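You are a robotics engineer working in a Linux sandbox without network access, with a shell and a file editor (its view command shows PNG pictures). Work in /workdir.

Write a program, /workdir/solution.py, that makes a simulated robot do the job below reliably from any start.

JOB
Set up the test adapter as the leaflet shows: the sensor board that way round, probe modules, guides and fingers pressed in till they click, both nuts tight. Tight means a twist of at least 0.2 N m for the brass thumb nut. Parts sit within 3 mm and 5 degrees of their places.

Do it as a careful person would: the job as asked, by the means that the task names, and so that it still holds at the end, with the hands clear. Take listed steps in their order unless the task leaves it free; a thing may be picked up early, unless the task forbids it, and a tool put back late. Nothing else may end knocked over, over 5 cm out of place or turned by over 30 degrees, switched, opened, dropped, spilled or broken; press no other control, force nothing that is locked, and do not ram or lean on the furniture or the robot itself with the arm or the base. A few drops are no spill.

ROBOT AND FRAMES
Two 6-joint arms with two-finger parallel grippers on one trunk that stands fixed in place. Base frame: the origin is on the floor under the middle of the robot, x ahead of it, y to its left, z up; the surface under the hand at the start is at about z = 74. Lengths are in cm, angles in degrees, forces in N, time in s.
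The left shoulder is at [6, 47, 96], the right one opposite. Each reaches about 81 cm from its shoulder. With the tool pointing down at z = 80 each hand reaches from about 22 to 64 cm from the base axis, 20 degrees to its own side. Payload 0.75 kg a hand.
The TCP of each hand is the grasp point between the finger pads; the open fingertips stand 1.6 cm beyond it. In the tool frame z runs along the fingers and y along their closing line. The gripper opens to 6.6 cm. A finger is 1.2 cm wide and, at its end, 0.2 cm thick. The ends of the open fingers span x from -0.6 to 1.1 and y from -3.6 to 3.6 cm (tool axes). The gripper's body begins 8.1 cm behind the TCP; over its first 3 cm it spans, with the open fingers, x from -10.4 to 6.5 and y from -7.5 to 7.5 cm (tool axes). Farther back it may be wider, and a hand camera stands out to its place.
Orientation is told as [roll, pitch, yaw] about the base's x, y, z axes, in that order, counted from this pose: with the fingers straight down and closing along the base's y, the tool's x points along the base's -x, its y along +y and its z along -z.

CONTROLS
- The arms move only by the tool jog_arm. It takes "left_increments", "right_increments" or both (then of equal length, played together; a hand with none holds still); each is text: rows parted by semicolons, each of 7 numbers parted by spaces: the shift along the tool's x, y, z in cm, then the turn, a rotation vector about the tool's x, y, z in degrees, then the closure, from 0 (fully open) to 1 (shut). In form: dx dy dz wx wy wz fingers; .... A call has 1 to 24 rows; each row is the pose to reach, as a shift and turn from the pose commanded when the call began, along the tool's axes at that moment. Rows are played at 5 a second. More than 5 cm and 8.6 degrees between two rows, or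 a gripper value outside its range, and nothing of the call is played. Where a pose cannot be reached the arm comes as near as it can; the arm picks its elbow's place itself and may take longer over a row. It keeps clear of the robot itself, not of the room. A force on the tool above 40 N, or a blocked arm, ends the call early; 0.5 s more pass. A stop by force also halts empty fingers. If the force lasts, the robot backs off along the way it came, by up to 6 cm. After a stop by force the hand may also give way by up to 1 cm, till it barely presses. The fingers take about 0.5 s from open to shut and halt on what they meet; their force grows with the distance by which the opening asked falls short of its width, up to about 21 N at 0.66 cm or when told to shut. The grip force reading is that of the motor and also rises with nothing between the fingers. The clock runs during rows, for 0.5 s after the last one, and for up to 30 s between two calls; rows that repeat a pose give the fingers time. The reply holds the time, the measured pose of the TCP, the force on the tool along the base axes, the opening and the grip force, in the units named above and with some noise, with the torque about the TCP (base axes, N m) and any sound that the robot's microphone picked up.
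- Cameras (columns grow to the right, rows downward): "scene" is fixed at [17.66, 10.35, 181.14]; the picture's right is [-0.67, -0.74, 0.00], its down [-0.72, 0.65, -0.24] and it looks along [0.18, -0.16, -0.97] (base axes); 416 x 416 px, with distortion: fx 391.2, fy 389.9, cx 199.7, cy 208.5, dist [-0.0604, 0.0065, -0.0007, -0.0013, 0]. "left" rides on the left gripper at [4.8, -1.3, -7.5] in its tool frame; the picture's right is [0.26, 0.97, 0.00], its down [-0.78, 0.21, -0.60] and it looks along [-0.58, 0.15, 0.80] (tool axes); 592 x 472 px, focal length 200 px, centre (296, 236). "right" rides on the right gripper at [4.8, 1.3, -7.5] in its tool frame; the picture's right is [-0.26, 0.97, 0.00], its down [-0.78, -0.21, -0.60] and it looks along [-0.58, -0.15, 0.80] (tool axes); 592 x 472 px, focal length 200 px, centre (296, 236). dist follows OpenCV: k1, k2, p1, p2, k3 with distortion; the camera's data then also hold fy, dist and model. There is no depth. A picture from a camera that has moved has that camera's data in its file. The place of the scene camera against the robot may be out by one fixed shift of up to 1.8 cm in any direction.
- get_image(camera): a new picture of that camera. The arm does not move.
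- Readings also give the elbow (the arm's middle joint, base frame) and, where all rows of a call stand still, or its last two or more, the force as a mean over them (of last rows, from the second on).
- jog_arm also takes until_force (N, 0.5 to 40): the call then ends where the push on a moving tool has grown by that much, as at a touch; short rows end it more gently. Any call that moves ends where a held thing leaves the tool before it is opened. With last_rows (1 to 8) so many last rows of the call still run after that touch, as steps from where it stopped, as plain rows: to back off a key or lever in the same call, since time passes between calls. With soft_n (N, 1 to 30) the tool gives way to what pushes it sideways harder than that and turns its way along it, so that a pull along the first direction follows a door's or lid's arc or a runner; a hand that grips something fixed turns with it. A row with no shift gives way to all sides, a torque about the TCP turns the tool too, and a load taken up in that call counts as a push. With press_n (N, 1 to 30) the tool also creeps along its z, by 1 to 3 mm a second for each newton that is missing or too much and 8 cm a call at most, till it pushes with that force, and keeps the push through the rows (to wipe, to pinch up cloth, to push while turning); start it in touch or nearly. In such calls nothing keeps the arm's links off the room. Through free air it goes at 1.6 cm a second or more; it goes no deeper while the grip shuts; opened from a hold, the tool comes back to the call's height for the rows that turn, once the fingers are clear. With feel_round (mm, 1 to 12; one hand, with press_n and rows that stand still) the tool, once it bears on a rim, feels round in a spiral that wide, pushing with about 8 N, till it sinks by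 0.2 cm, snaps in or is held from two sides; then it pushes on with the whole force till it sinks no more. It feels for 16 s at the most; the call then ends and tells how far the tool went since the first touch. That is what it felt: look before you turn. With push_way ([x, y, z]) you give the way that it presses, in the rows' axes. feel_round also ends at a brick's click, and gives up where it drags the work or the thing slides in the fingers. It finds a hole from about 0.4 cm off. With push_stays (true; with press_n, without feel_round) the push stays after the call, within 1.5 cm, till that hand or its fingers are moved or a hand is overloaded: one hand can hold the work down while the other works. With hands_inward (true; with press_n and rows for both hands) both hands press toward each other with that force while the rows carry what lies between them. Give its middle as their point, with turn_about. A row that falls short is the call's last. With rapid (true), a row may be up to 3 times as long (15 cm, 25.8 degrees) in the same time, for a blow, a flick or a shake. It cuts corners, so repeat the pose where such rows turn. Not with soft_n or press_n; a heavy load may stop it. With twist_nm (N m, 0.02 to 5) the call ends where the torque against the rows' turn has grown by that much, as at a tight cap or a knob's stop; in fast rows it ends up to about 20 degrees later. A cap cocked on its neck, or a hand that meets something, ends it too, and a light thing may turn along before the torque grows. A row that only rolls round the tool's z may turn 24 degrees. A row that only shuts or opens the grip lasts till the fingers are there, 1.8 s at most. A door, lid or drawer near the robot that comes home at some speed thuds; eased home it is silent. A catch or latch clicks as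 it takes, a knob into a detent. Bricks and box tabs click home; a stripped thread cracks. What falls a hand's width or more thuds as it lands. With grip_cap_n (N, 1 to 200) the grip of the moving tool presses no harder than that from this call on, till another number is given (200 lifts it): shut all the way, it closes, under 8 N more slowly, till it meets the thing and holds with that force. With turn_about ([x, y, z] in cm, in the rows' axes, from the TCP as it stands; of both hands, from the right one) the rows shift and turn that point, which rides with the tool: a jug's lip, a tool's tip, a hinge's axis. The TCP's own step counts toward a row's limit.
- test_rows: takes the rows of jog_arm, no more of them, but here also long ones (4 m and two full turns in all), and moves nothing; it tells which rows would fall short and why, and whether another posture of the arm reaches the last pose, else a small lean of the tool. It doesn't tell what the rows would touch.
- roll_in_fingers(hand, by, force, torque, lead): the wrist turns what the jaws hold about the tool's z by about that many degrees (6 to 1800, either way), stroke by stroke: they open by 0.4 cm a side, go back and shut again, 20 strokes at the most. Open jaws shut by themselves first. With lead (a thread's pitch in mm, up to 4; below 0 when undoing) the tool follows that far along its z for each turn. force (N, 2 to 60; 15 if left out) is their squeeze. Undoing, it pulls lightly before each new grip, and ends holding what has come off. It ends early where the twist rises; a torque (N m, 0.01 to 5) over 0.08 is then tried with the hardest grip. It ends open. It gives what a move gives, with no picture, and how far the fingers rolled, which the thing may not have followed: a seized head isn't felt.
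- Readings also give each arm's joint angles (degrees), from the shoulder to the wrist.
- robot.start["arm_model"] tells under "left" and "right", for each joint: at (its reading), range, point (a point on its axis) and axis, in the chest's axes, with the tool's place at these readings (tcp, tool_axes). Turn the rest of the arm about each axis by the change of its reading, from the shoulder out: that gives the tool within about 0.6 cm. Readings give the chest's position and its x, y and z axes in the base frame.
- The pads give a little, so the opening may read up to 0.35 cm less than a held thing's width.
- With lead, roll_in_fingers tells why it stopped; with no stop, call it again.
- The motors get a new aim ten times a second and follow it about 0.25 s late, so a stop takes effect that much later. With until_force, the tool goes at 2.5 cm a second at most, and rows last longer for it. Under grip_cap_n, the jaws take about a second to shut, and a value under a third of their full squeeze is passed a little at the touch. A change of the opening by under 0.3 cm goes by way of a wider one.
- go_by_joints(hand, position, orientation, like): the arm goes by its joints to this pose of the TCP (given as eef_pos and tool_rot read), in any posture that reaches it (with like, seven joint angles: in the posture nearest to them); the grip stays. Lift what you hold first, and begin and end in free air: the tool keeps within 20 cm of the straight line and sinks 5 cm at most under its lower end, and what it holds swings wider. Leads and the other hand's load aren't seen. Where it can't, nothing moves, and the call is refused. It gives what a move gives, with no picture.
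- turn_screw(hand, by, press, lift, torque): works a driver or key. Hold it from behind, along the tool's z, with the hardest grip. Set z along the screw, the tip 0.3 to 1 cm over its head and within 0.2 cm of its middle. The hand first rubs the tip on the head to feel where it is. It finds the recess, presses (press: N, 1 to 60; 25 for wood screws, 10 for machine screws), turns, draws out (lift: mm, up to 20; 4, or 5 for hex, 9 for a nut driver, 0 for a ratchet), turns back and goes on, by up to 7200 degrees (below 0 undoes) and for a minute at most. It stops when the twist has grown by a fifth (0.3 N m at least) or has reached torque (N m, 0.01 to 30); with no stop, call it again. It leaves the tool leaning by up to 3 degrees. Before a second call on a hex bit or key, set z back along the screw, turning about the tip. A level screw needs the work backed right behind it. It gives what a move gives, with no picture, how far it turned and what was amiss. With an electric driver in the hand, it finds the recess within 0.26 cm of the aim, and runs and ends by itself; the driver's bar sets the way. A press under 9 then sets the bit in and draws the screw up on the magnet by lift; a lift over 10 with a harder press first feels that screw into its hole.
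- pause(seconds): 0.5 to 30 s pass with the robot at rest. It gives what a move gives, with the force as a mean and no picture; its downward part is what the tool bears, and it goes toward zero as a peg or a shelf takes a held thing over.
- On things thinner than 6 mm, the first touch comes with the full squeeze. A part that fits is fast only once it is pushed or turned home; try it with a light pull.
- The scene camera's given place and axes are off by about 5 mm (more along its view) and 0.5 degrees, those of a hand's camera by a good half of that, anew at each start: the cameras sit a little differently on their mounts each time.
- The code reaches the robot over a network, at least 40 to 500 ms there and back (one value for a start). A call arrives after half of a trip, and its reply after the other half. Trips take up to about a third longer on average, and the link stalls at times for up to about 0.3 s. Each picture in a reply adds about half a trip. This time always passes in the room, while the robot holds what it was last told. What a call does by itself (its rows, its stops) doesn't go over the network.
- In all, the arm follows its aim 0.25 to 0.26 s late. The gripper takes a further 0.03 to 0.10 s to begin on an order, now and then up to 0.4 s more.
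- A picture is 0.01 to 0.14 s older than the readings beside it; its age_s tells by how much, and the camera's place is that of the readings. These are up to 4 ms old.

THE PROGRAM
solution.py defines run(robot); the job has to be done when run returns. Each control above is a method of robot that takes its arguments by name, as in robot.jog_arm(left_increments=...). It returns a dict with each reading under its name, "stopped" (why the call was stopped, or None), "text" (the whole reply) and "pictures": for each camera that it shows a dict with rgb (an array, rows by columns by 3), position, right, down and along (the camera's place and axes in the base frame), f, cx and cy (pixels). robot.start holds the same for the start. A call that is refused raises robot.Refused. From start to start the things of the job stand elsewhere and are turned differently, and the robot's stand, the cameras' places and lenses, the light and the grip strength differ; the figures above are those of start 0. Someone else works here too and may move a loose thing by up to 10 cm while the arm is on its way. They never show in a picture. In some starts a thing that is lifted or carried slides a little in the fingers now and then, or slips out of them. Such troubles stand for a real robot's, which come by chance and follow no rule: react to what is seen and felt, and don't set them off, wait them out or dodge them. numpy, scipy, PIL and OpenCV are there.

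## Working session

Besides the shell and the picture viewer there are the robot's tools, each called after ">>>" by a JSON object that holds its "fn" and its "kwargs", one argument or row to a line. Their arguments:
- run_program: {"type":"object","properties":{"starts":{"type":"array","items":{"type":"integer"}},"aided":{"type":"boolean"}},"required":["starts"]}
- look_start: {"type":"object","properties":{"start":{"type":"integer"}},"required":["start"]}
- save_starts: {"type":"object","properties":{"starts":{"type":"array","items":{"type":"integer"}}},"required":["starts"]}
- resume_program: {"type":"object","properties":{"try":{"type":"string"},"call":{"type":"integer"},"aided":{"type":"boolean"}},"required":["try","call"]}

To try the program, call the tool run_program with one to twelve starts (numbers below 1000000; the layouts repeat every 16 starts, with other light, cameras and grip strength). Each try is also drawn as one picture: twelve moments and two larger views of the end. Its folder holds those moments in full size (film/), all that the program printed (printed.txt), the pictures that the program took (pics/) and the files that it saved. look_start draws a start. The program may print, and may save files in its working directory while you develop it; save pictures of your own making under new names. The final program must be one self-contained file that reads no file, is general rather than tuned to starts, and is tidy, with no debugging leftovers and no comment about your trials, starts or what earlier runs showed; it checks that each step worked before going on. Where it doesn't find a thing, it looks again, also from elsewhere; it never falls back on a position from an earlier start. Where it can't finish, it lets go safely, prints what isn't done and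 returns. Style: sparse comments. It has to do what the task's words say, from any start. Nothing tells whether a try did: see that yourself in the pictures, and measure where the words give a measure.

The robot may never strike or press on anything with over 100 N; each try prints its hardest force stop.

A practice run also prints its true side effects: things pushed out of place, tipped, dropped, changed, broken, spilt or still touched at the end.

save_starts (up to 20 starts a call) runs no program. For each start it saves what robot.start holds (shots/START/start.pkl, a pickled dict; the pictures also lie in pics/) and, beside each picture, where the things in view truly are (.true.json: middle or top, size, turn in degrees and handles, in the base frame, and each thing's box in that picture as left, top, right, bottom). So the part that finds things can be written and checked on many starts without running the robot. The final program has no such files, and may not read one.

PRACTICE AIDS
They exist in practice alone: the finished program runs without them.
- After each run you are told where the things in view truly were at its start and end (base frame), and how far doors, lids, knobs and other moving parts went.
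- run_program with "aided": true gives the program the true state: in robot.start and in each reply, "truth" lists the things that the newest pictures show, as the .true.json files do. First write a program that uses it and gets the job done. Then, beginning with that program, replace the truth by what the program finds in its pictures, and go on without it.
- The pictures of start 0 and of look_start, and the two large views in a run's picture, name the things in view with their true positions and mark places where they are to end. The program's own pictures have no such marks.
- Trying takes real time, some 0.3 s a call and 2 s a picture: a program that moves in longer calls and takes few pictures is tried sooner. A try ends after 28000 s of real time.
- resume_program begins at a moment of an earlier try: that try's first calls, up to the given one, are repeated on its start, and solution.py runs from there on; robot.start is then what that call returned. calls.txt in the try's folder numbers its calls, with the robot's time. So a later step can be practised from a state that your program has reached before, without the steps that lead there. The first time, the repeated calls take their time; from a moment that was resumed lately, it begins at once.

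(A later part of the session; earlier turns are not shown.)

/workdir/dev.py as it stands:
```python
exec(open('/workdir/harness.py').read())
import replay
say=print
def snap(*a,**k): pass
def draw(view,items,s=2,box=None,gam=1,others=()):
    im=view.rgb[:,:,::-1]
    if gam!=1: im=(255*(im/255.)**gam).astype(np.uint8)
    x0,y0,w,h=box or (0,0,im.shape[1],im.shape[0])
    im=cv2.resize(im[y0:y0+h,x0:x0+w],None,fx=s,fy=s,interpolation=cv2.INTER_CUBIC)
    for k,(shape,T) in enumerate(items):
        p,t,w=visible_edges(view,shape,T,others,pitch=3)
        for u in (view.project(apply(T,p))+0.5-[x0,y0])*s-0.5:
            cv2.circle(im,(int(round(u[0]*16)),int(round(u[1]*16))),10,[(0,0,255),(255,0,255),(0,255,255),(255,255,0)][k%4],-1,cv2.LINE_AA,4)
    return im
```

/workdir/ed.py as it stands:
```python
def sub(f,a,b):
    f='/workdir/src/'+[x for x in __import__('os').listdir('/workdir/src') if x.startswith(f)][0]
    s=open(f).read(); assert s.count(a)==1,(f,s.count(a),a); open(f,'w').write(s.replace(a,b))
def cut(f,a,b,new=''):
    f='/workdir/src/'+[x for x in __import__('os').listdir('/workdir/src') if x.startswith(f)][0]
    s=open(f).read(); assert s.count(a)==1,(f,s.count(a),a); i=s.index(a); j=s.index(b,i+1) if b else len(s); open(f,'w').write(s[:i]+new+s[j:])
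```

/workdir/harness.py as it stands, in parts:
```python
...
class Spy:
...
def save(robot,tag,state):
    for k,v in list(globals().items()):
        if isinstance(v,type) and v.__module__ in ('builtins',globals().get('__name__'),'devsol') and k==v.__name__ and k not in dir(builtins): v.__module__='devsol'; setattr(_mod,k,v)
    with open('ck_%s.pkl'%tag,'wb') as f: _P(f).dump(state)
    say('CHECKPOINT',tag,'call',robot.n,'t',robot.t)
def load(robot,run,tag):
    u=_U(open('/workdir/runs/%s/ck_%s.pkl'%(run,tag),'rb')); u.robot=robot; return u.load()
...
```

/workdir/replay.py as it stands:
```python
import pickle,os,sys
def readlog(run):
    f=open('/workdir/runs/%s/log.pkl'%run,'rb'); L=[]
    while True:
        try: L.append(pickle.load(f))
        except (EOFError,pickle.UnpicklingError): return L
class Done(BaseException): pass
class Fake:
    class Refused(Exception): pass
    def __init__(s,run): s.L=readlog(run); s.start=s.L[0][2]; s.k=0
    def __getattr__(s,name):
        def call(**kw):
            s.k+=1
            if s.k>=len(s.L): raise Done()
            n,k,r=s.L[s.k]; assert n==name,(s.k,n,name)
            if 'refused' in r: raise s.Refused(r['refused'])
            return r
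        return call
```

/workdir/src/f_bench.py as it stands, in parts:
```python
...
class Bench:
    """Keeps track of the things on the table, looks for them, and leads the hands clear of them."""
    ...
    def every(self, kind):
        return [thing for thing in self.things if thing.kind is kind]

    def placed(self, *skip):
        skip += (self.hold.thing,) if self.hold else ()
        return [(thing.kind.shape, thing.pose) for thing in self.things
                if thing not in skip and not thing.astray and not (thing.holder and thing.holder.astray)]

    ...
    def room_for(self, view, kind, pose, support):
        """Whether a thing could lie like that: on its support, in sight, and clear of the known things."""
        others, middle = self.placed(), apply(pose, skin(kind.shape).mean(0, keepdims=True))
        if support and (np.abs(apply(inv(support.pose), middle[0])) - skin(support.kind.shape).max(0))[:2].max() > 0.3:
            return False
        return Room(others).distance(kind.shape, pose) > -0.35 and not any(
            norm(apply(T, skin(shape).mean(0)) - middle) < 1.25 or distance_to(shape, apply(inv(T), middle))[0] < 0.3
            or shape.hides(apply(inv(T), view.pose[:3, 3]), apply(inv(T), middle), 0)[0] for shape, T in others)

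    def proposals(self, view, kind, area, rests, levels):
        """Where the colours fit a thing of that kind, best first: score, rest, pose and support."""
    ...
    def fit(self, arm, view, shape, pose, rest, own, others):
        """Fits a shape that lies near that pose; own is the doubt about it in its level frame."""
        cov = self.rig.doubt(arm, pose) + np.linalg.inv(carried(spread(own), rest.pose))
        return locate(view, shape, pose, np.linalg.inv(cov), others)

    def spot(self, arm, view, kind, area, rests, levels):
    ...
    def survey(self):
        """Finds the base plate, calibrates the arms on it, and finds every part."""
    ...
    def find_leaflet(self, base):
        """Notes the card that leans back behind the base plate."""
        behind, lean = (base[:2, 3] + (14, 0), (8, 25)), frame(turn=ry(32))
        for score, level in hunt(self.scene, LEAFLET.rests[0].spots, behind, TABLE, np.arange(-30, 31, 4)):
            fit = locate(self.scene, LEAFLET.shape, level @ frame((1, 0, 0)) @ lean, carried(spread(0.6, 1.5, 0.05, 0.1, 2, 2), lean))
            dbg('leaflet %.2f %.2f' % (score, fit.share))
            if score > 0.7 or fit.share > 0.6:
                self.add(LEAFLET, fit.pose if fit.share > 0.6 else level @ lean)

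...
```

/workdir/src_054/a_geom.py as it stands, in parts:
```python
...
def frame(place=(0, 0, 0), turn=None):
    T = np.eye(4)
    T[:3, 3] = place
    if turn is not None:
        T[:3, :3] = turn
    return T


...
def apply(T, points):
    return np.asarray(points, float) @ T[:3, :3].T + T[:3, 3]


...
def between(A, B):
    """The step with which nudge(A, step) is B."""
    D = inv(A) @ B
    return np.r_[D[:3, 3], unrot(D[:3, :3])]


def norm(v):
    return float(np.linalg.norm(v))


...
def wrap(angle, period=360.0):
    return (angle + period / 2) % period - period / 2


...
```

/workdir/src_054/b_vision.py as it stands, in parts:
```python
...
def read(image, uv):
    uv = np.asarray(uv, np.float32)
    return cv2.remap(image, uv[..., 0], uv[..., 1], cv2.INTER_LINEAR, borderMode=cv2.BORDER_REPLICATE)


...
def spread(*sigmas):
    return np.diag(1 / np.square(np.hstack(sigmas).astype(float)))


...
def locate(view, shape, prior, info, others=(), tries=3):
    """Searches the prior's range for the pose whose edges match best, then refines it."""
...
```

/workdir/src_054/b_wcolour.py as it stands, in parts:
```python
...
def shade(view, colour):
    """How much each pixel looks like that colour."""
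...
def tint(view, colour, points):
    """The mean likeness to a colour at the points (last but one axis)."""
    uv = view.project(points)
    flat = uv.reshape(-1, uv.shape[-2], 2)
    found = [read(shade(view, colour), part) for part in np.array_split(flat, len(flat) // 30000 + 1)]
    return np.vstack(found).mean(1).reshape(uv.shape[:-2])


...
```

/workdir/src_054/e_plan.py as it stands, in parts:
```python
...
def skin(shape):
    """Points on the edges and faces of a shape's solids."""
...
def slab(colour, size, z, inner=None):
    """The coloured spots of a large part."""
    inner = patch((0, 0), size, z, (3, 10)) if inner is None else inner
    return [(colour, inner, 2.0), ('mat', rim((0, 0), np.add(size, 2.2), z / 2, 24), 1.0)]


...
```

```bash
cd /workdir; for d in runs/058_*; do echo "== $d"; grep -E "AUDIT|STOPPED|^rack|^leaflet|found base|calib right" $d/out.txt | cut -c1-330 | sed -E 's/calib right (True|False) ([0-9]) \[[^]]*\]/cal \2/' | tr '\n' ' '; echo; done
```

```text
== runs/058_start202
found base [57.4 -2.7 76.2] -0.6 cal 1 [57.85 -5.29 76.2  -1.06] cal 2 [57.97 -5.12 76.2  -1.04] cal 3 [58.1  -5.01 76.2  -0.81] leaflet 0.92 0.92 rack 0.78 -0.15000000000000013 AUDIT 25 carri 0.6, senso 0.7, red p 0.9, blue  1.2, yello 0.9, guide 1.1, red p 0.9, blue  1.0, yello 1.0, guide 1.2, bar 0.8, nut 1.2, nut 22.4, short 0.8, tall  0.8, short 0.9, tall  0.8 
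== runs/058_start203
found base [58.   -4.92 76.2 ] 0.0 cal 1 [58.39 -3.8  76.2   0.07] cal 2 [58.45 -3.72 76.2   0.08] cal 3 [58.49 -3.69 76.2   0.18] leaflet 0.83 0.90 rack 0.88 0.1499999999999999 AUDIT 25 red p 0.5, blue  0.5, yello 0.4, guide 0.5, red p 0.5, blue  0.5, yello 0.5, guide 0.5, bar 0.4, carri 0.4, senso 0.5, nut 0.7, nut 4.8, short 0.5, tall  0.4, short 0.5, tall  0.5 
== runs/058_start218
found base [60.64 -5.94 76.2 ] -0.9 cal 1 [57.82 -5.31 76.2  -1.16] cal 2 [58.01 -5.07 76.2  -1.1 ] cal 3 [58.1  -5.   76.2  -0.87] leaflet 0.94 0.73 rack 0.95 0.30000000000000004 AUDIT 25 red p 1.0, blue  1.2, yello 1.0, guide 1.1, red p 1.0, blue  1.0, yello 1.0, guide 1.2, carri 0.6, senso 0.8, bar 0.9, nut 1.1, nut 22.3, short 0.8, tall  0.8, short 0.9, tall  0.9 
== runs/058_start219
found base [57.4  -4.38 76.2 ] 2.4 cal 1 [58.35 -3.8  76.2  -0.04] cal 2 [58.43 -3.71 76.2   0.  ] cal 3 [58.47 -3.69 76.2   0.14] leaflet 0.61 0.58 rack 0.78 0.1499999999999999 AUDIT 24 red p 0.5, blue  0.4, yello 0.5, guide 0.5, red p 0.5, blue  0.5, yello 0.4, guide 0.5, white 4.9, white 0.4, bar 0.4, carri 0.4, senso 0.5, nut 0.7, nut 0.7, short 0.4, short 0.4, tall  0.4, tall  0.3 
== runs/058_start225
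found base [57.64 -2.64 76.2 ] 0.9 cal 1 [58.51 -4.91 76.2  -0.41] cal 2 [58.67 -4.78 76.2  -0.24] cal 3 [58.62 -4.84 76.2  -0.26] leaflet 0.95 0.96 rack 0.78 0.1499999999999999 AUDIT 25 red p 0.6, blue  0.6, yello 0.6, guide 0.6, red p 0.6, blue  0.6, yello 0.6, guide 0.6, carri 0.7, senso 0.8, bar 0.8, nut 6.2, nut 0.6, short 0.7, short 0.6, tall  0.6, tall  0.8 
== runs/058_start233
found base [59.8  -4.92 76.2 ] -0.9 cal 1 [58.89 -5.07 76.2  -1.18] cal 2 [58.76 -5.23 76.2  -1.25] cal 3 [58.73 -5.26 76.2  -1.19] leaflet 0.93 0.83 rack 0.92 0.1499999999999999 AUDIT 25 red p 0.8, blue  0.8, yello 0.9, guide 0.9, red p 0.9, blue  0.7, yello 0.8, guide 0.8, carri 0.8, senso 1.0, bar 1.2, nut 1.0, tall  1.1, nut 17.4, short 0.8, tall  1.0, short 0.8 
== runs/058_start235
found base [59.8  -3.72 76.2 ] 0.0 cal 1 [58.58 -3.64 76.2   0.16] cal 2 [58.53 -3.68 76.2   0.1 ] cal 3 [58.52 -3.68 76.2   0.11] leaflet 0.86 0.79 rack 0.82 0.1499999999999999 AUDIT 25 red p 0.5, blue  0.4, yello 0.5, guide 0.5, red p 0.5, blue  0.4, yello 0.4, guide 0.5, carri 0.5, senso 0.5, bar 0.5, nut 0.7, nut 4.9, short 0.5, short 0.3, tall  0.4, tall  0.4 
== runs/058_start247
found base [59.8  -1.92 76.2 ] 0.9 cal 1 [57.8  -3.88 76.2   0.03] cal 2 [57.7  -3.99 76.2  -0.09] cal 3 [57.69 -4.02 76.2  -0.02] leaflet 0.96 0.73 rack 0.89 0.30000000000000004 AUDIT 25 red p 0.8, blue  0.7, yello 0.8, guide 0.8, red p 0.8, blue  0.8, yello 0.8, guide 0.7, carri 1.0, bar 1.0, senso 1.0, nut 20.4, nut 0.8, tall  0.9, short 0.8, tall  0.8, short 0.8 
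== runs/058_start254
found base [59.62 -3.3  76.2 ] -2.4 cal 1 [58.65 -4.14 76.2  -0.3 ] cal 2 [58.69 -4.08 76.2  -0.14] cal 3 [58.71 -4.08 76.2  -0.04] leaflet 0.90 0.93 rack 0.83 0.1499999999999999 AUDIT 25 red p 0.1, blue  0.2, yello 0.1, guide 0.2, red p 0.1, blue  0.1, yello 0.1, guide 0.1, carri 0.2, bar 0.2, senso 0.2, nut 0.2, nut 7.0, short 0.3, short 0.3, tall  0.3, tall  0.2 
== runs/058_start60
found base [59.8  -5.28 76.2 ] -0.6 cal 1 [58.38 -4.3  76.2  -0.13] cal 2 [58.38 -4.3  76.2  -0.09] cal 3 [58.37 -4.32 76.2  -0.03] leaflet 0.97 0.83 rack 0.81 0.1499999999999999 AUDIT 25 white 4.7, white 0.2, carri 0.1, senso 0.1, bar 0.1, red p 0.2, blue  0.3, yello 0.2, guide 0.2, red p 0.2, blue  0.3, yello 0.3, guide 0.3, nut 0.2, nut 0.2, short 0.1, short 0.2, tall  0.2, tall  0.2 
```

```bash
cd /workdir && for s in 202 233; do grep -vE "cand|^go|calib|spot 0.00" runs/058_start$s/out.txt | cut -c1-210 | head -42; done
```

```text
found base [57.4 -2.7 76.2] -0.6
leaflet 0.92 0.92
found leaflet [69.7   9.86 74.01] -13.8
scene tray ['0.77', '0.72', '0.62', '0.59']
scene finger stand ['0.94', '0.77', '0.76', '0.76', '0.75']
scene carrier ['0.99']
scene sensor board ['0.88']
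scene bar ['0.99', '0.58']
hints [array([ 43.3 , -32.88]), array([ 62.2 , -24.48]), array([39.58, 23.88]), array([48.22, 25.5 ]), array([56.02, 25.98])]
  spot 1.24 (0, array([ 40.69, -36.23,  76.08])) #1
  spot 1.24 (0, array([ 40.69, -36.23,  76.08])) #5
  spot 1.79 (0, array([ 62.8 , -26.93,  76.25])) #8
  spot 1.79 (0, array([ 62.8 , -26.93,  76.25])) #12
found finger stand [ 62.8  -26.94  74.15] 20.7
fill [('whi', np.int64(0), '1.00'), ('whi', np.int64(1), '1.00'), ('ora', np.int64(2), '1.00')]
  spot 1.65 (0, array([39.81, 24.66, 75.83])) #14 TRUE [39.8, 25.3, 75.8] y-84 t0
  spot 1.64 (0, array([48.72, 24.6 , 75.58])) #15 TRUE [48.6, 26.2, 76.0] y-84 t0
  spot 1.65 (0, array([39.81, 24.66, 75.83])) #17 TRUE [39.8, 25.3, 75.8] y-84 t0
found carrier [39.82 24.66 75.25] 5.6
  spot 1.64 (0, array([48.72, 24.6 , 75.58])) #18 TRUE [48.6, 26.2, 76.0] y-84 t0
  spot 1.64 (0, array([48.72, 24.6 , 75.58])) #19 TRUE [48.6, 26.2, 76.0] y-84 t0
found sensor board [48.64 25.45 75.22] 5.3
  spot 1.46 (0, array([56.03, 30.3 , 75.75])) #21 TRUE [56.4, 27.0, 75.7] y-84 t0
  spot 1.46 (0, array([56.03, 30.3 , 75.75])) #22 TRUE [56.4, 27.0, 75.7] y-84 t0
  spot 1.42 (0, array([56.28, 28.  , 75.72])) #23 TRUE [56.4, 27.0, 75.7] y-84 t0
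  spot 1.29 (0, array([57.03, 19.74, 75.73])) #28 TRUE [56.4, 27.0, 75.7] y-84 t0
  spot 1.29 (0, array([57.03, 19.74, 75.73])) #29 TRUE [56.4, 27.0, 75.7] y-84 t0
  spot 1.48 (0, array([56.64, 23.41, 75.74])) #30 TRUE [56.4, 27.0, 75.7] y-84 t0
  spot 1.67 (0, array([ 42.72, -33.6 ,  74.65])) #37
  spot 1.67 (0, array([ 42.72, -33.6 ,  74.65])) #39
found tray [ 42.73 -33.6   74.05] 29.6
fill [('red', np.int64(1), '0.96'), ('blu', np.int64(3), '1.00'), ('yel', np.int64(4), '1.00'), ('gui', np.int64(6), '1.00'), ('red', np.int64(0), '0.95'), ('blu', np.int64(2), '0.93'), ('yel', np.int64(5), '0.
  spot 1.51 (0, array([56.28, 26.2 , 75.86])) #44 TRUE [56.4, 27.0, 75.7] y-84 t0
  spot 1.51 (0, array([56.28, 26.2 , 75.86])) #45 TRUE [56.4, 27.0, 75.7] y-84 t0
  spot 1.46 (0, array([56.16, 28.74, 75.73])) #46 TRUE [56.4, 27.0, 75.7] y-84 t0
  spot 1.85 (0, array([56.39, 26.23, 75.82])) #51 TRUE [56.4, 27.0, 75.7] y-84 t0
  spot 1.85 (0, array([56.39, 26.23, 75.82])) #52 TRUE [56.4, 27.0, 75.7] y-84 t0
found bar [56.39 26.23 75.32] 5.4
rack 0.78 -0.15000000000000013
found plate rack [48.12 25.3  74.  ] 5.5
scene nut ['0.96', '0.95']
hints [array([ 74.14, -30.68]), array([ 58.25, -44.1 ]), array([53.39, 10.46]), array([ 53.74, -19.58]), array([46.11,  7.8 ]), array([50.62, -2.26])]
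found base [59.8  -4.92 76.2 ] -0.9
leaflet 0.93 0.83
found leaflet [ 74.9  -11.1   73.99] 4.2
scene tray ['0.96', '0.93', '0.63', '0.59', '0.56']
scene finger stand ['0.85', '0.82', '0.80', '0.76', '0.73']
scene carrier ['0.96']
scene sensor board ['0.83']
scene bar ['0.98', '0.66', '0.59']
hints [array([ 41.8, -27.9]), array([ 64.24, -26.82]), array([49. , 18.3]), array([57.7, 21. ]), array([65.38, 23.1 ])]
  spot 1.80 (0, array([ 41.  , -28.51,  74.66])) #0
  spot 1.80 (0, array([ 41.  , -28.51,  74.66])) #5
found tray [ 41.   -28.5   74.06] -35.3
fill [('red', np.int64(1), '1.00'), ('blu', np.int64(2), '0.82'), ('yel', np.int64(4), '1.00'), ('gui', np.int64(6), '1.00'), ('red', np.int64(0), '0.30'), ('blu', np.int64(3), '0.82'), ('yel', np.int64(5), '1.
  spot 1.89 (0, array([ 64.87, -30.37,  76.11])) #6
  spot 1.89 (0, array([ 64.87, -30.37,  76.11])) #10
found finger stand [ 64.88 -30.37  74.01] -13.4
fill [('whi', np.int64(0), '1.00'), ('whi', np.int64(1), '1.00'), ('ora', np.int64(2), '1.00')]
  spot 1.72 (0, array([49.6 , 17.77, 75.75])) #11 TRUE [49.2, 18.5, 75.8] y-74 t0
  spot 1.57 (0, array([58.3 , 19.15, 75.54])) #12 TRUE [57.7, 20.8, 76.0] y-74 t0
  spot 1.08 (0, array([64.11, 21.27, 75.69])) #13 TRUE [65.3, 22.9, 75.7] y-74 t0
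  spot 1.72 (0, array([49.6 , 17.77, 75.75])) #14 TRUE [49.2, 18.5, 75.8] y-74 t0
found carrier [49.6  17.77 75.17] 14.3
  spot 1.57 (0, array([58.3 , 19.15, 75.54])) #15 TRUE [57.7, 20.8, 76.0] y-74 t0
  spot 1.57 (0, array([58.3 , 19.15, 75.54])) #16 TRUE [57.7, 20.8, 76.0] y-74 t0
  spot 1.77 (0, array([58.41, 19.04, 75.53])) #17 TRUE [57.7, 20.8, 76.0] y-74 t0
found sensor board [58.19 19.87 75.18] 14.4
  spot 1.42 (0, array([64.84, 25.86, 75.71])) #18 TRUE [65.3, 22.9, 75.7] y-74 t0
  spot 1.42 (0, array([64.84, 25.86, 75.71])) #19 TRUE [65.3, 22.9, 75.7] y-74 t0
  spot 1.36 (0, array([64.98, 25.85, 75.71])) #20 TRUE [65.3, 22.9, 75.7] y-74 t0
  spot 1.28 (0, array([63.81, 28.77, 75.75])) #29 TRUE [65.3, 22.9, 75.7] y-74 t0
  spot 1.28 (0, array([63.81, 28.77, 75.75])) #30 TRUE [65.3, 22.9, 75.7] y-74 t0
  spot 1.14 (0, array([64.66, 26.72, 75.7 ])) #31 TRUE [65.3, 22.9, 75.7] y-74 t0
  spot 1.50 (0, array([65.68, 23.84, 75.72])) #38 TRUE [65.3, 22.9, 75.7] y-74 t0
  spot 1.50 (0, array([65.68, 23.84, 75.72])) #39 TRUE [65.3, 22.9, 75.7] y-74 t0
  spot 1.36 (0, array([65.81, 23.84, 75.72])) #40 TRUE [65.3, 22.9, 75.7] y-74 t0
  spot 1.65 (0, array([65.86, 21.79, 75.7 ])) #45 TRUE [65.3, 22.9, 75.7] y-74 t0
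  spot 1.65 (0, array([65.86, 21.79, 75.7 ])) #46 TRUE [65.3, 22.9, 75.7] y-74 t0
found bar [65.85 21.79 75.2 ] 14.4
rack 0.92 0.1499999999999999
found plate rack [57.69 19.93 74.  ] 14.3
scene nut ['0.98', '0.96']
hints [array([ 57.13, -30.45]), array([ 62.56, -45.76]), array([46.3 ,  3.24]), array([ 46.11, -11.18]), array([ 56.64, -20.44]), array([51.37,  2.94])]
```

```bash
cd /workdir && ls runs/058_start202/s | sed -n '1,3p;22,24p;31p' ; python3 - <<'E'
import cv2,glob,numpy as np
fs=[glob.glob('runs/058_start202/s/%03d_*'%k)[0] for k in (1,21,23,30)]+[glob.glob('runs/058_start233/s/%03d_*'%k)[0] for k in (0,18)]
ims=[cv2.resize(cv2.imread(f),None,fx=.5,fy=.5,interpolation=cv2.INTER_AREA) for f in fs]
cv2.imwrite('v/a.png',np.vstack([np.hstack(ims[:3]),np.hstack(ims[3:])]))
E
grep -E "cand (tray|bar)" runs/058_start202/out.txt | head -24
```

```text
000_spot.jpg
001_spot.jpg
002_spot.jpg
021_spot.jpg
022_spot.jpg
023_spot.jpg
030_spot.jpg
  cand tray 0 [ 44.9  -37.64  74.  ] yaw 122 score 0.79 share 0.15 n 20
  cand tray 0 [ 42.62 -30.5   74.  ] yaw 154 score 0.57 share 0.07 n 7
  cand tray 0 [ 63.5 -28.7  74. ] yaw 23 score 0.84 share 0.32 n 42
  cand tray 0 [ 68.9 -33.5  74. ] yaw 80 score 0.57 share 0.07 n 5
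  cand bar 0 [54.38 28.6  75.2 ] yaw 24 score 0.56 share 0.19 n 20
  cand bar 0 [56.24 29.26 75.2 ] yaw 3 score 0.82 share 0.64 n 113
  cand bar 0 [57.62 19.9  75.2 ] yaw 12 score 0.58 share 0.67 n 58
  cand bar 0 [56.24 29.26 75.2 ] yaw 3 score 0.82 share 0.64 n 113
  cand bar 0 [57.62 19.9  75.2 ] yaw 12 score 0.58 share 0.67 n 58
  cand bar 0 [56.23 28.28 75.2 ] yaw 2 score 0.78 share 0.65 n 84
  cand bar 0 [57.28 19.18 75.2 ] yaw 8 score 0.73 share 0.56 n 74
  cand bar 0 [57.28 19.18 75.2 ] yaw 8 score 0.73 share 0.56 n 74
  cand bar 0 [56.93 23.42 75.2 ] yaw 6 score 0.83 share 0.65 n 100
  cand tray 0 [ 45.6 -35.6  74. ] yaw 0 score 0.71 share 0.08 n 9
  cand tray 0 [ 45.6 -35.6  74. ] yaw 0 score 0.71 share 0.08 n 9
  cand tray 0 [ 43.46 -34.14  74.  ] yaw 30 score 0.94 share 0.73 n 84
  cand tray 0 [ 37.1 -32.7  74. ] yaw 29 score 0.66 share 0.08 n 10
  cand tray 0 [ 39.2 -26.4  74. ] yaw 170 score 0.64 share 0.05 n 6
  cand tray 0 [ 43.46 -34.14  74.  ] yaw 30 score 0.94 share 0.73 n 84
  cand tray 0 [ 37.1 -32.7  74. ] yaw 29 score 0.66 share 0.08 n 10
  cand tray 0 [ 39.2 -26.4  74. ] yaw 170 score 0.64 share 0.05 n 6
  cand bar 0 [56.72 25.28 75.2 ] yaw 4 score 0.74 share 0.77 n 113
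  cand bar 0 [56.72 25.28 75.2 ] yaw 4 score 0.74 share 0.77 n 113
  cand bar 0 [56.18 28.74 75.2 ] yaw 2 score 0.84 share 0.61 n 94
```

View /workdir/v/a.png

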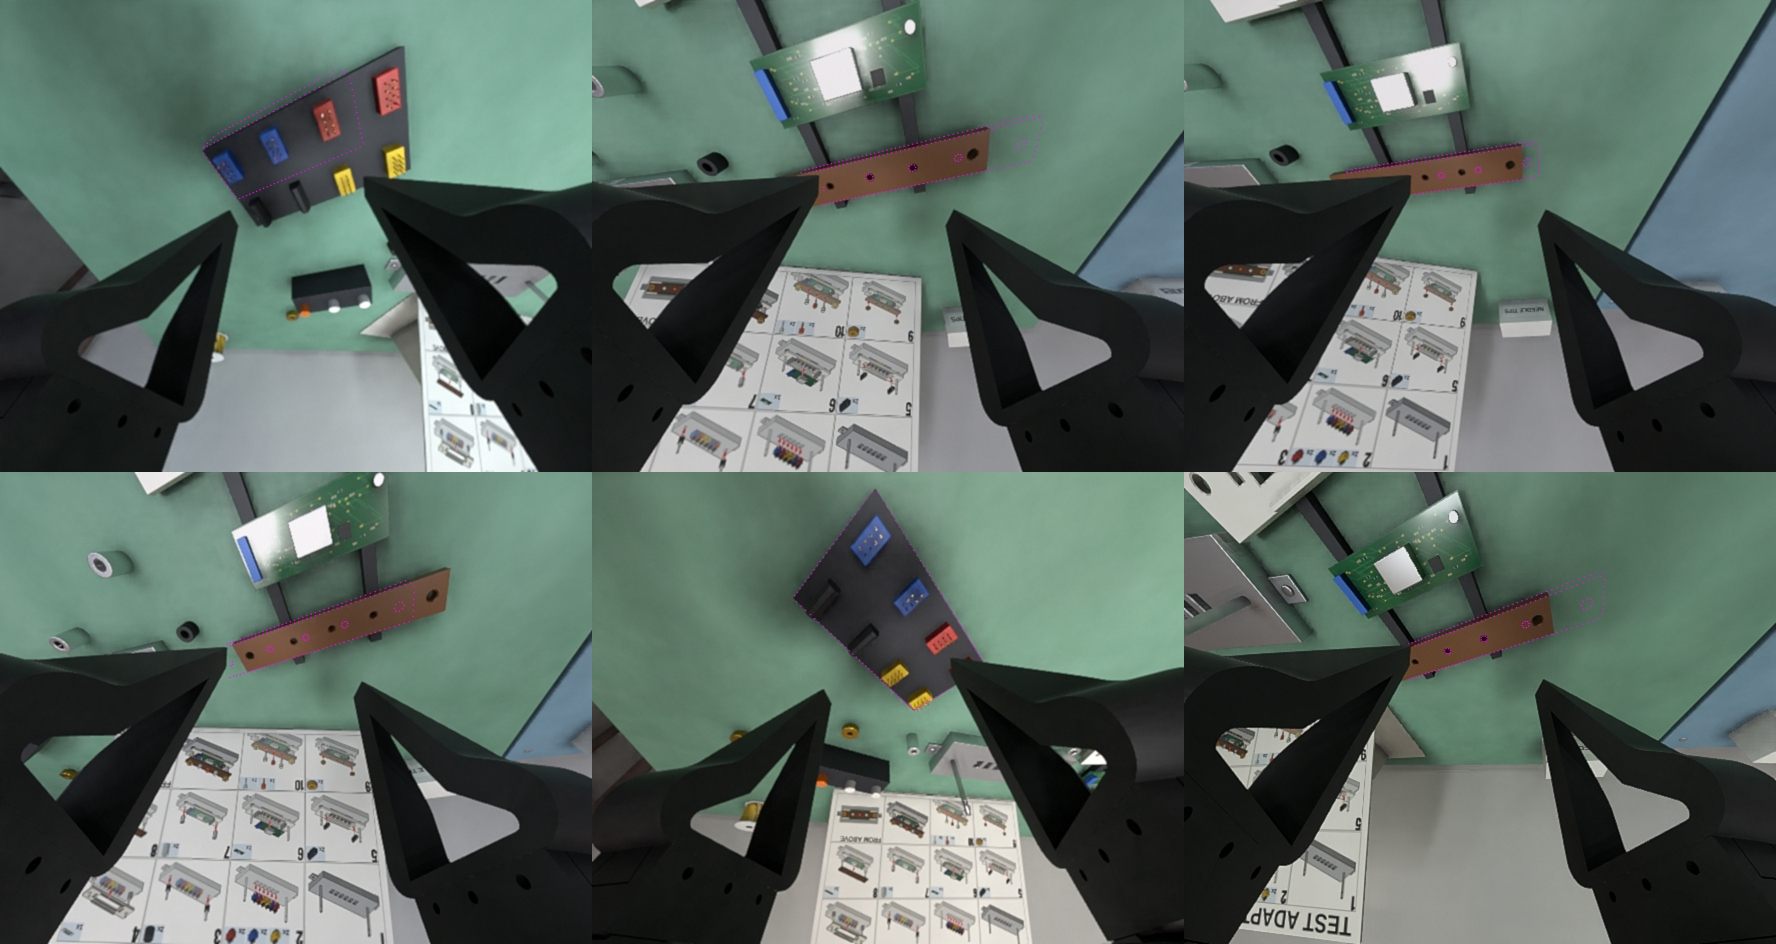

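```bash
cd /workdir && cat t59.py | head -30; cat > t63.py <<'E'
exec(open('dev.py').read())
import itertools
run='058_start202'
R=Spy.__new__(Spy)
fake=replay.Fake(run)
views=[]
orig=Bench.spot
class Stop(BaseException): pass
def spot(self,arm,view,kind,*a):
    if kind is TRAY:
        T=frame((42.73,-33.6,74.05),rz(29.6))
        for colour,points,w in TRAY.rests[0].spots: print(colour,tint(view,colour,apply(T,points)[:,None]).round(1))
        for yaw,p in ((122,(44.9,-37.64,74)),):
            for colour,points,w in TRAY.rests[0].spots: print(colour,tint(view,colour,apply(frame(p,rz(yaw)),points)[:,None]).round(1))
        im=draw(view,[(TRAY.shape,T),(TRAY.shape,frame((44.9,-37.64,74),rz(122)))],1)
        cv2.imwrite('v/a.png',np.hstack([im]+[np.dstack([(shade(view,c)*255).astype(np.uint8)]*3) for c in ('black','mat')]))
        raise Stop
Bench.spot=spot
def dbg(*a): pass
try: Job(fake).survey()
except Stop: pass
E
python3 t63.py
```

```text
exec(open('dev.py').read())
run='053_start59'; L=replay.readlog(run); job,seats=load(None,run,'s15')
job.things=[t for t in job.things if t.kind is not LEAFLET]; v=job.scene; v.light=cv2.GaussianBlur((v.rgb.astype(np.float32) / 255) ** 2.2, (0, 0), 0.6)
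job.find_leaflet(job.rig.base())
th=[t for t in job.every(NUT) if not t.done][0]; th.astray=True
def dbg(*a): pass
for n,(name,kw,r) in enumerate(L[:700]):
    if n<674: continue
    if 'right_width' in r:
        for a in job.arms: a.take(r)
    if name=='get_image':
        arm=job.arms[kw['camera']=='right']; v=arm.view_of(r['pictures'][arm.side]); area=((66,-33),(14,14))
        m,rest,pose=job.spot(arm,v,NUT,area,NUT.rests,job.supports(NUT,area))
        print(n,'%.2f'%m,rest and (NUT.rests.index(rest),apply(pose,skin(NUT.shape).mean(0)),yaw_of(pose@inv(rest.pose))))
        if m>1.5: th.rest,th.pose=rest,pose
th.astray=False
def dbg(*a): print(*[x for x in a if x is not None])
h=job.plan(th,seats[16]); print(h.arm.side,h.rough)
black [1.  1.  1.  0.5 0.3 0.3 0.2 0.3 1.  1.  0.4 1.  0.7 0.3 1.  0.4 0.2 1.  0.8 0.3]
mat [1.  0.3 0.3 1.  1.  1.  1.  1.  1.  1.  1.  1.  1.  1.  1.  1.  1.  1.  1.  1.  1.  1.  1.  1. ]
black [0.  0.  1.  1.  1.  1.  0.2 0.  1.  1.  1.  1.  1.  1.  1.  1.  1.  0.9 0.4 1. ]
mat [0. 0. 1. 1. 1. 1. 1. 1. 1. 1. 1. 1. 1. 1. 1. 1. 1. 1. 1. 1. 1. 1. 0. 0.]
```

View /workdir/v/a.png

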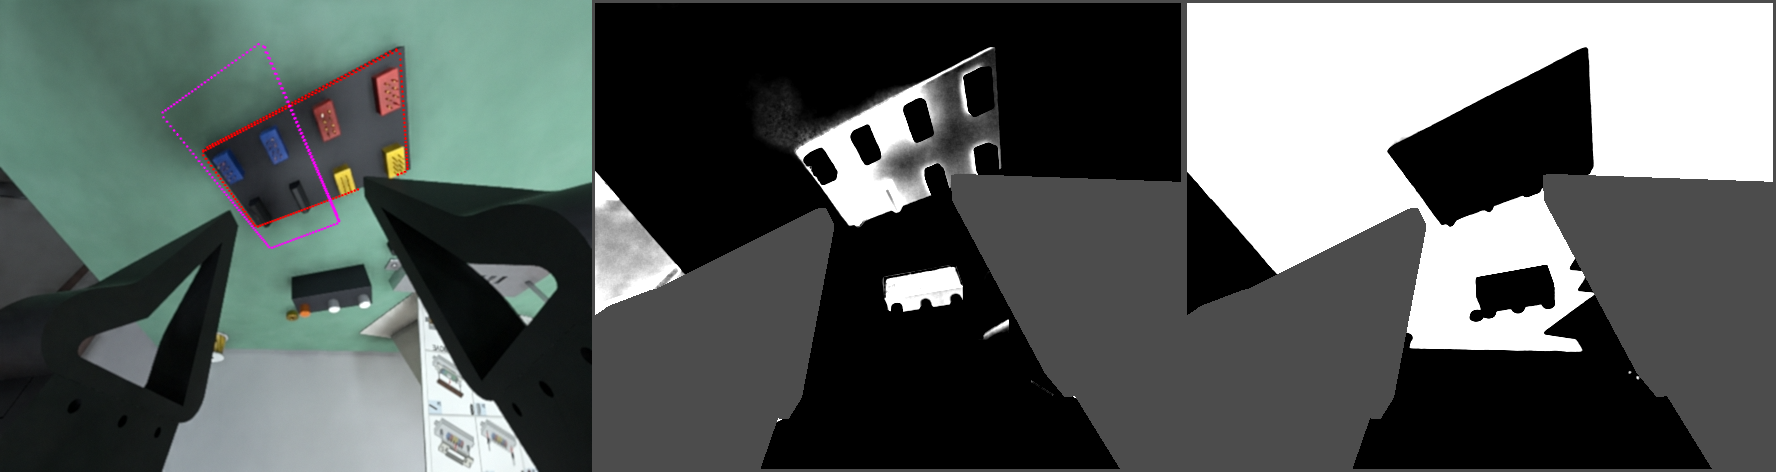

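```bash
cd /workdir && cat > t64.py <<'E'
# dumps the spot calls for large kinds of run 058
exec(open('dev.py').read())
import copy
def dbg(*a): pass
def truth(*a): pass
out=[]
for run in sys.argv[2:]:
    calls=[]; orig=Bench.spot
    def spot(self,arm,view,kind,area,*a):
        if kind in TOPS and not any(c[1] is view and c[2] is kind for c in calls):
            calls.append((self.arms.index(arm),view,kind,area,arm.q.copy(),[copy.copy(t) for t in self.things]))
        return orig(self,arm,view,kind,area,*a)
    Bench.spot=spot
    fake=replay.Fake(run); job=Job(fake); job.survey(); Bench.spot=orig
    final={t.kind.name:t.pose for t in job.things}
    job.robot=None
    for a in job.arms: a.robot=None; a.reply=None
    out.append((run,job,calls,final))
save(type('R',(),{'n':0,'t':0}),sys.argv[1],out)
E
mkdir -p runs/tmp && cd runs/tmp && (sed -i "s#open('dev.py')#open('/workdir/dev.py')#" ../../t64.py; export PYTHONPATH=/workdir; python3 ../../t64.py a 058_start202 058_start203 058_start218 058_start219 058_start60 & python3 ../../t64.py b 058_start233 058_start225 058_start235 058_start247 058_start254; wait); ls -la
```

```text
total 8
drwxr-xr-x   2 agent agent 4096 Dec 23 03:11 .
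drwxr-xr-x 134 agent agent 4096 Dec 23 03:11 ..Traceback (most recent call last):
Traceback (most recent call last):
  File "/workdir/runs/tmp/../../t64.py", line 2, in <module>
    exec(open('/workdir/dev.py').read())
    ~~~~^^^^^^^^^^^^^^^^^^^^^^^^^^^^^^^^
  File "/workdir/runs/tmp/../../t64.py", line 2, in <module>
    exec(open('/workdir/dev.py').read())
    ~~~~^^^^^^^^^^^^^^^^^^^^^^^^^^^^^^^^
  File "<string>", line 1, in <module>
  File "<string>", line 1, in <module>
  File "<string>", line 2, in <module>
  File "<string>", line 2, in <module>
  File "/workdir/src/a_geom.py", line 4, in <module>
    import cv2
  File "/workdir/src/a_geom.py", line 4, in <module>
    import cv2
ModuleNotFoundError: No module named 'cv2'
ModuleNotFoundError: No module named 'cv2'
```

```bash
cd /workdir/runs/tmp && (export PYTHONPATH=/workdir:$PYTHONPATH; python3 ../../t64.py a 058_start202 058_start203 058_start218 058_start219 058_start60 & python3 ../../t64.py b 058_start233 058_start225 058_start235 058_start247 058_start254; wait) 2>&1 | tail -5; ls -la
```

```text
CHECKPOINT b call 0 t 0
CHECKPOINT a call 0 t 0
total 372276
drwxr-xr-x   2 agent agent      4096 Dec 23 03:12 .
drwxr-xr-x 134 agent agent      4096 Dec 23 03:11 ..
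-rw-r--r--   1 agent agent 192827574 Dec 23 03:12 ck_a.pkl
-rw-r--r--   1 agent agent 188366932 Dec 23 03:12 ck_b.pkl
```

```bash
cd /workdir && cat > t65.py <<'E'
exec(open('/workdir/dev.py').read())
def dbg(*a): pass
def truth(*a): pass
res=[]
for run,job,calls,final in load(None,'tmp',sys.argv[1]):
    for k,view,kind,area,q,things in calls:
        T=final[kind.name]
        if np.abs(T[:2,3]-area[0]).max()>area[1][0]+6: continue
        view.light=cv2.GaussianBlur((view.rgb.astype(np.float32) / 255) ** 2.2, (0, 0), 0.6)
        arm=job.arms[k]; arm.q=q; job.things=things
        m,rest,pose=job.spot(arm,view,kind,area,kind.rests[:1],[(GROUND.get(kind,TABLE),area,None)])
        e=norm((pose-T)[:2,3]) if rest else -1
        res.append((run[9:],kind.name[:5],m,e))
pickle.dump(res,open('/workdir/runs/tmp/res_%s_%s.pkl'%(sys.argv[1],sys.argv[2]),'wb'))
E
cat > t66.py <<'E'
import pickle,sys
R=[sum((pickle.load(open('/workdir/runs/tmp/res_%s_%s.pkl'%(p,t),'rb')) for p in 'ab'),[]) for t in sys.argv[1:]]
for r,t in zip(R,sys.argv[1:]):
    print(t,len(r),'right&sure',sum(m>1.6 and 0<=e<.6 for _,_,m,e in r),'right>1.48',sum(m>1.48 and 0<=e<.6 for _,_,m,e in r),'wrong>1.4',[(a,k,round(m,2),round(e,1)) for a,k,m,e in r if m>1.4 and e>=.6])
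E
run(){ python3 t65.py a $1 & python3 t65.py b $1; wait; }; time run old
cat > e20.py <<'E'
exec(open('ed.py').read())
sub('e',"""    return [(colour, inner, 2.0), ('mat', rim((0, 0), np.add(size, 2.2), z / 2, 24), 1.0)]""",
"""    return [(colour, inner, 2.0), ('mat', rim((0, 0), np.add(size, 2.2), z / 2, 24), 1.5),
            ('mat', rim((0, 0), np.subtract(size, 1.3), z, 24), -1.0)]""")
sub('f','''        return locate(view, shape, pose, np.linalg.inv(cov), others)
''','''        fit = locate(view, shape, pose, np.linalg.inv(cov), others)
        if np.ptp(skin(shape)[:, 1]) > 20 and fit.share < 0.8:  # a long plate also matches when slid along its length
            other = locate(view, shape, fit.pose, spread(0.1, 2.5, 0.04, 0.12, 0.12, 0.5), others)
            return other if other.share > fit.share + 0.05 else fit
        return fit
''')
sub('f',"""            if score > 0.7 or fit.share > 0.6:
                self.add(LEAFLET, fit.pose if fit.share > 0.6 else level @ lean)""","""            if score > 0.7 or fit.share > 0.5:
                self.add(LEAFLET, fit.pose if fit.share > 0.5 else level @ lean)""")
E
python3 e20.py; run new; python3 t66.py old new
```

```text
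old 83 right&sure 50 right>1.48 54 wrong>1.4 [('202', 'bar', 1.46, 4.1), ('202', 'bar', 1.42, 1.8), ('202', 'bar', 1.48, 2.8), ('202', 'bar', 1.46, 2.5), ('233', 'bar', 1.42, 4.2), ('233', 'bar', 1.5, 2.1), ('225', 'bar', 1.44, 3.4)]
new 83 right&sure 63 right>1.48 69 wrong>1.4 []
real	0m14.614s
user	0m27.485s
sys	0m1.381s
```

```bash
cd /workdir && rm runs/tmp/ck_*.pkl && cat > t67.py <<'E'
exec(open('/workdir/dev.py').read())
def dbg(*a): pass
for run in sys.argv[1:]:
    try: job,_=load(None,run,'survey')
    except Exception as e: continue
    v=job.scene; v.light=cv2.GaussianBlur((v.rgb.astype(np.float32) / 255) ** 2.2, (0, 0), 0.6)
    old={t.kind:t for t in job.things}; job.things=[t for t in job.things if t.kind in (BASE,LEAFLET)]
    out=run+' %.2f '%v.pose[2,2]
    for kind in (TRAY,STAND,CARRIER,BAR):
        f=job.proposals(v,kind,WORK_AREA,kind.rests[:1],[(GROUND.get(kind,TABLE),WORK_AREA,None)])
        if not f: out+='| none '; continue
        d=between(old[kind].pose,f[0][2]); out+='| %.2f/%.2f d %.1f %3.0f '%(f[0][0],f[1][0] if len(f)>1 else 0,norm(d[:2]),wrap(d[5],180))
        job.things.append(old[kind])
    print(out)
E
R=($(ls -d runs/053_* runs/054_* runs/050_* | xargs -n1 basename)); n=${#R[@]}; (python3 t67.py ${R[@]:0:$((n/2))} > /tmp/a.txt & python3 t67.py ${R[@]:$((n/2))} > /tmp/b.txt; wait); cat /tmp/a.txt /tmp/b.txt
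```

```text
050_start16 -0.99 | 0.93/0.66 d 1.0   4 | 0.95/0.00 d 0.5   3 | 0.99/0.00 d 0.2  -1 | 0.98/0.61 d 0.0   0 
050_start20 -0.98 | 0.83/0.64 d 0.8   1 | 0.94/0.00 d 0.9   2 | 0.99/0.00 d 0.3  -1 | 0.99/0.65 d 0.1  -1 
050_start31 -0.68 | 0.88/0.79 d 0.1   1 | 0.77/0.76 d 75.5  81 | 0.99/0.00 d 0.0   0 | 0.96/0.60 d 0.0   0 
050_start40 -0.96 | 1.00/0.72 d 0.6  -1 | 0.95/0.00 d 0.2   1 | 0.99/0.00 d 0.0   1 | 0.98/0.66 d 0.0   0 
053_start48 -0.98 | 0.95/0.62 d 1.2  -3 | 0.93/0.00 d 0.3   1 | 0.99/0.00 d 0.7  -4 | 0.98/0.00 d 0.2  -1 
053_start50 -0.93 | 1.00/0.68 d 0.6   2 | 0.92/0.00 d 0.3   2 | 0.98/0.00 d 0.9  -3 | 0.98/0.00 d 0.7   0 
053_start52 -0.97 | 0.90/0.67 d 1.0   3 | 0.95/0.00 d 0.8   3 | 0.99/0.00 d 0.0   0 | 0.99/0.63 d 0.2   1 
053_start55 -0.93 | 1.00/0.67 d 0.7  -2 | 0.94/0.00 d 0.3   2 | 0.99/0.00 d 0.0   0 | 0.98/0.64 d 0.0   0 
053_start58 -0.97 | 0.99/0.65 d 1.0   3 | 0.97/0.64 d 0.6  -1 | 0.99/0.00 d 0.2   1 | 0.98/0.66 d 0.2  -1 
053_start59 -0.96 | 1.00/0.64 d 0.6   0 | 0.69/0.00 d 4.6  -2 | 0.99/0.00 d 0.1  -0 | 0.97/0.00 d 0.0  -0 
053_start62 -0.93 | 1.00/0.66 d 0.6   2 | 0.95/0.00 d 0.7  -2 | 0.99/0.00 d 0.2   0 | 0.98/0.59 d 1.0   1 
053_start63 -0.96 | 1.00/0.62 d 1.0   1 | 0.93/0.00 d 0.3   4 | 0.99/0.00 d 0.0   0 | 0.92/0.64 d 0.0   0 
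054_start49 -0.97 | 1.00/0.70 d 0.7   0 | 0.93/0.00 d 0.3   1 | 0.99/0.00 d 1.0  -5 | 0.98/0.66 d 0.0   0 
054_start51 -0.99 | 0.99/0.66 d 0.2  -3 | 0.98/0.00 d 0.8  -0 | 0.99/0.00 d 0.1   1 | 0.98/0.65 d 0.0   0 
054_start53 -0.96 | 1.00/0.64 d 0.8   1 | 0.94/0.00 d 0.3   3 | 0.99/0.00 d 1.0  -1 | 0.99/0.00 d 0.0   0 
054_start54 -0.95 | 0.91/0.63 d 1.1   1 | 0.95/0.71 d 0.4   1 | 0.99/0.00 d 0.2   0 | 0.99/0.64 d 0.1   0 
054_start56 -0.95 | 1.00/0.70 d 0.6   4 | 0.92/0.00 d 0.5   3 | 0.99/0.00 d 0.1   0 | 0.99/0.66 d 0.1   0 
054_start57 -0.97 | 0.93/0.67 d 0.7  -1 | 0.97/0.00 d 0.5   3 | 0.99/0.68 d 0.1   0 | 0.98/0.66 d 0.0   0 
054_start61 -0.98 | 1.00/0.68 d 1.0  -1 | 0.95/0.71 d 0.4   1 | 0.99/0.00 d 0.0   0 | 0.99/0.66 d 0.1   0 
054_start66 -0.98 | 1.00/0.71 d 0.6   1 | 0.96/0.74 d 0.4   0 | 0.99/0.00 d 0.3  -1 | 0.98/0.66 d 0.9   2 
054_start71 -0.92 | 1.00/0.67 d 0.6   0 | 0.93/0.69 d 0.5   4 | 0.98/0.00 d 1.0   6 | 0.98/0.63 d 0.1   1 
054_start74 -0.95 | 1.00/0.66 d 0.6  -0 | 0.97/0.00 d 0.3  -1 | 0.98/0.00 d 1.0   1 | 0.98/0.63 d 0.8   0 
054_start75 -0.96 | 1.00/0.68 d 0.3   1 | 0.93/0.00 d 0.6   1 | 0.99/0.00 d 0.7   2 | 0.98/0.60 d 0.0   0 
```

```bash
cd /workdir && for r in 053_start48 054_start49 054_start71 053_start50; do grep -m1 "^sight carrier" runs/$r/out.txt; grep -m1 "^sight red" runs/$r/out.txt; done; cat > e21.py <<'E'
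exec(open('ed.py').read())
sub('f',"""        others, middle = self.placed(), apply(pose, skin(kind.shape).mean(0, keepdims=True))
""","""        others = self.placed(*(self.every(LEAFLET) if kind in TOPS else ()))
        middle = apply(pose, skin(kind.shape).mean(0, keepdims=True))
""")
E
python3 e21.py; echo; grep -nE "=====|HALT|STOPPED|<<" runs/054_start75/out.txt | sed -n '/nut/,$p' | cut -c1-200 | head -50
```

```text
sight carrier share 0.76 n 137 tint 0.94 [-0.07 -1.13 -0.01  0.02 -0.02 -2.03] #55
sight red probe module share 0.81 n 123 tint 1.00 [ 0.31  0.05 -0.   -0.11 -0.09  0.67] #15
sight carrier share 0.78 n 168 tint 0.94 [ 0.82 -0.47  0.04  0.15  0.14 -2.31] #53
sight red probe module share 0.85 n 153 tint 1.00 [ 0.76  1.07 -0.04 -0.02  0.09  1.3 ] #12
sight carrier share 0.77 n 201 tint 0.94 [ 0.24  0.97 -0.06  0.01 -0.03  3.36] #61
sight red probe module share 0.82 n 127 tint 1.00 [ 0.19  0.09  0.02 -0.01  0.04  3.1 ] #21
sight carrier share 0.79 n 173 tint 0.95 [-0.17  0.34  0.06  0.1   0.13 -1.59] #64
sight red probe module share 0.77 n 112 tint 1.00 [ 0.22 -1.   -0.03 -0.1   0.05  3.64] #23

658:===== nut [ 0.  -9.5  6.6] attempt 0 call 580
771:===== nut [0.  9.5 6.6] attempt 0 call 709
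779:HALT the nut has left the fingers
780:===== nut [0.  9.5 6.6] attempt 1 call 720
781:   << 722 jog_arm stopped in row 1 (right hand): the held thing left the tool; the commanded pose is now the measured one stopped in row 1 (right hand): the held thing left the tool; the commanded
782:HALT the right arm was stopped on its way
783:===== nut [0.  9.5 6.6] attempt 2 call 722
817:HALT the nut has turned too far in the fingers
818:===== nut [0.  9.5 6.6] attempt 3 call 755
1004:HALT the nut does not get tight
1005:===== nut [0.  9.5 6.6] attempt 4 call 951
1135:HALT the nut does not get tight
1136:===== nut [0.  9.5 6.6] attempt 5 call 1084
1266:HALT the nut does not get tight
1267:===== nut [0.  9.5 6.6] attempt 6 call 1217
1396:HALT the nut does not get tight
1397:===== nut [0.  9.5 6.6] attempt 7 call 1348
1528:HALT the nut does not get tight
1529:===== nut [0.  9.5 6.6] attempt 8 call 1483
1660:HALT the nut does not get tight
1661:STOPPED the nut could not be fitted
```

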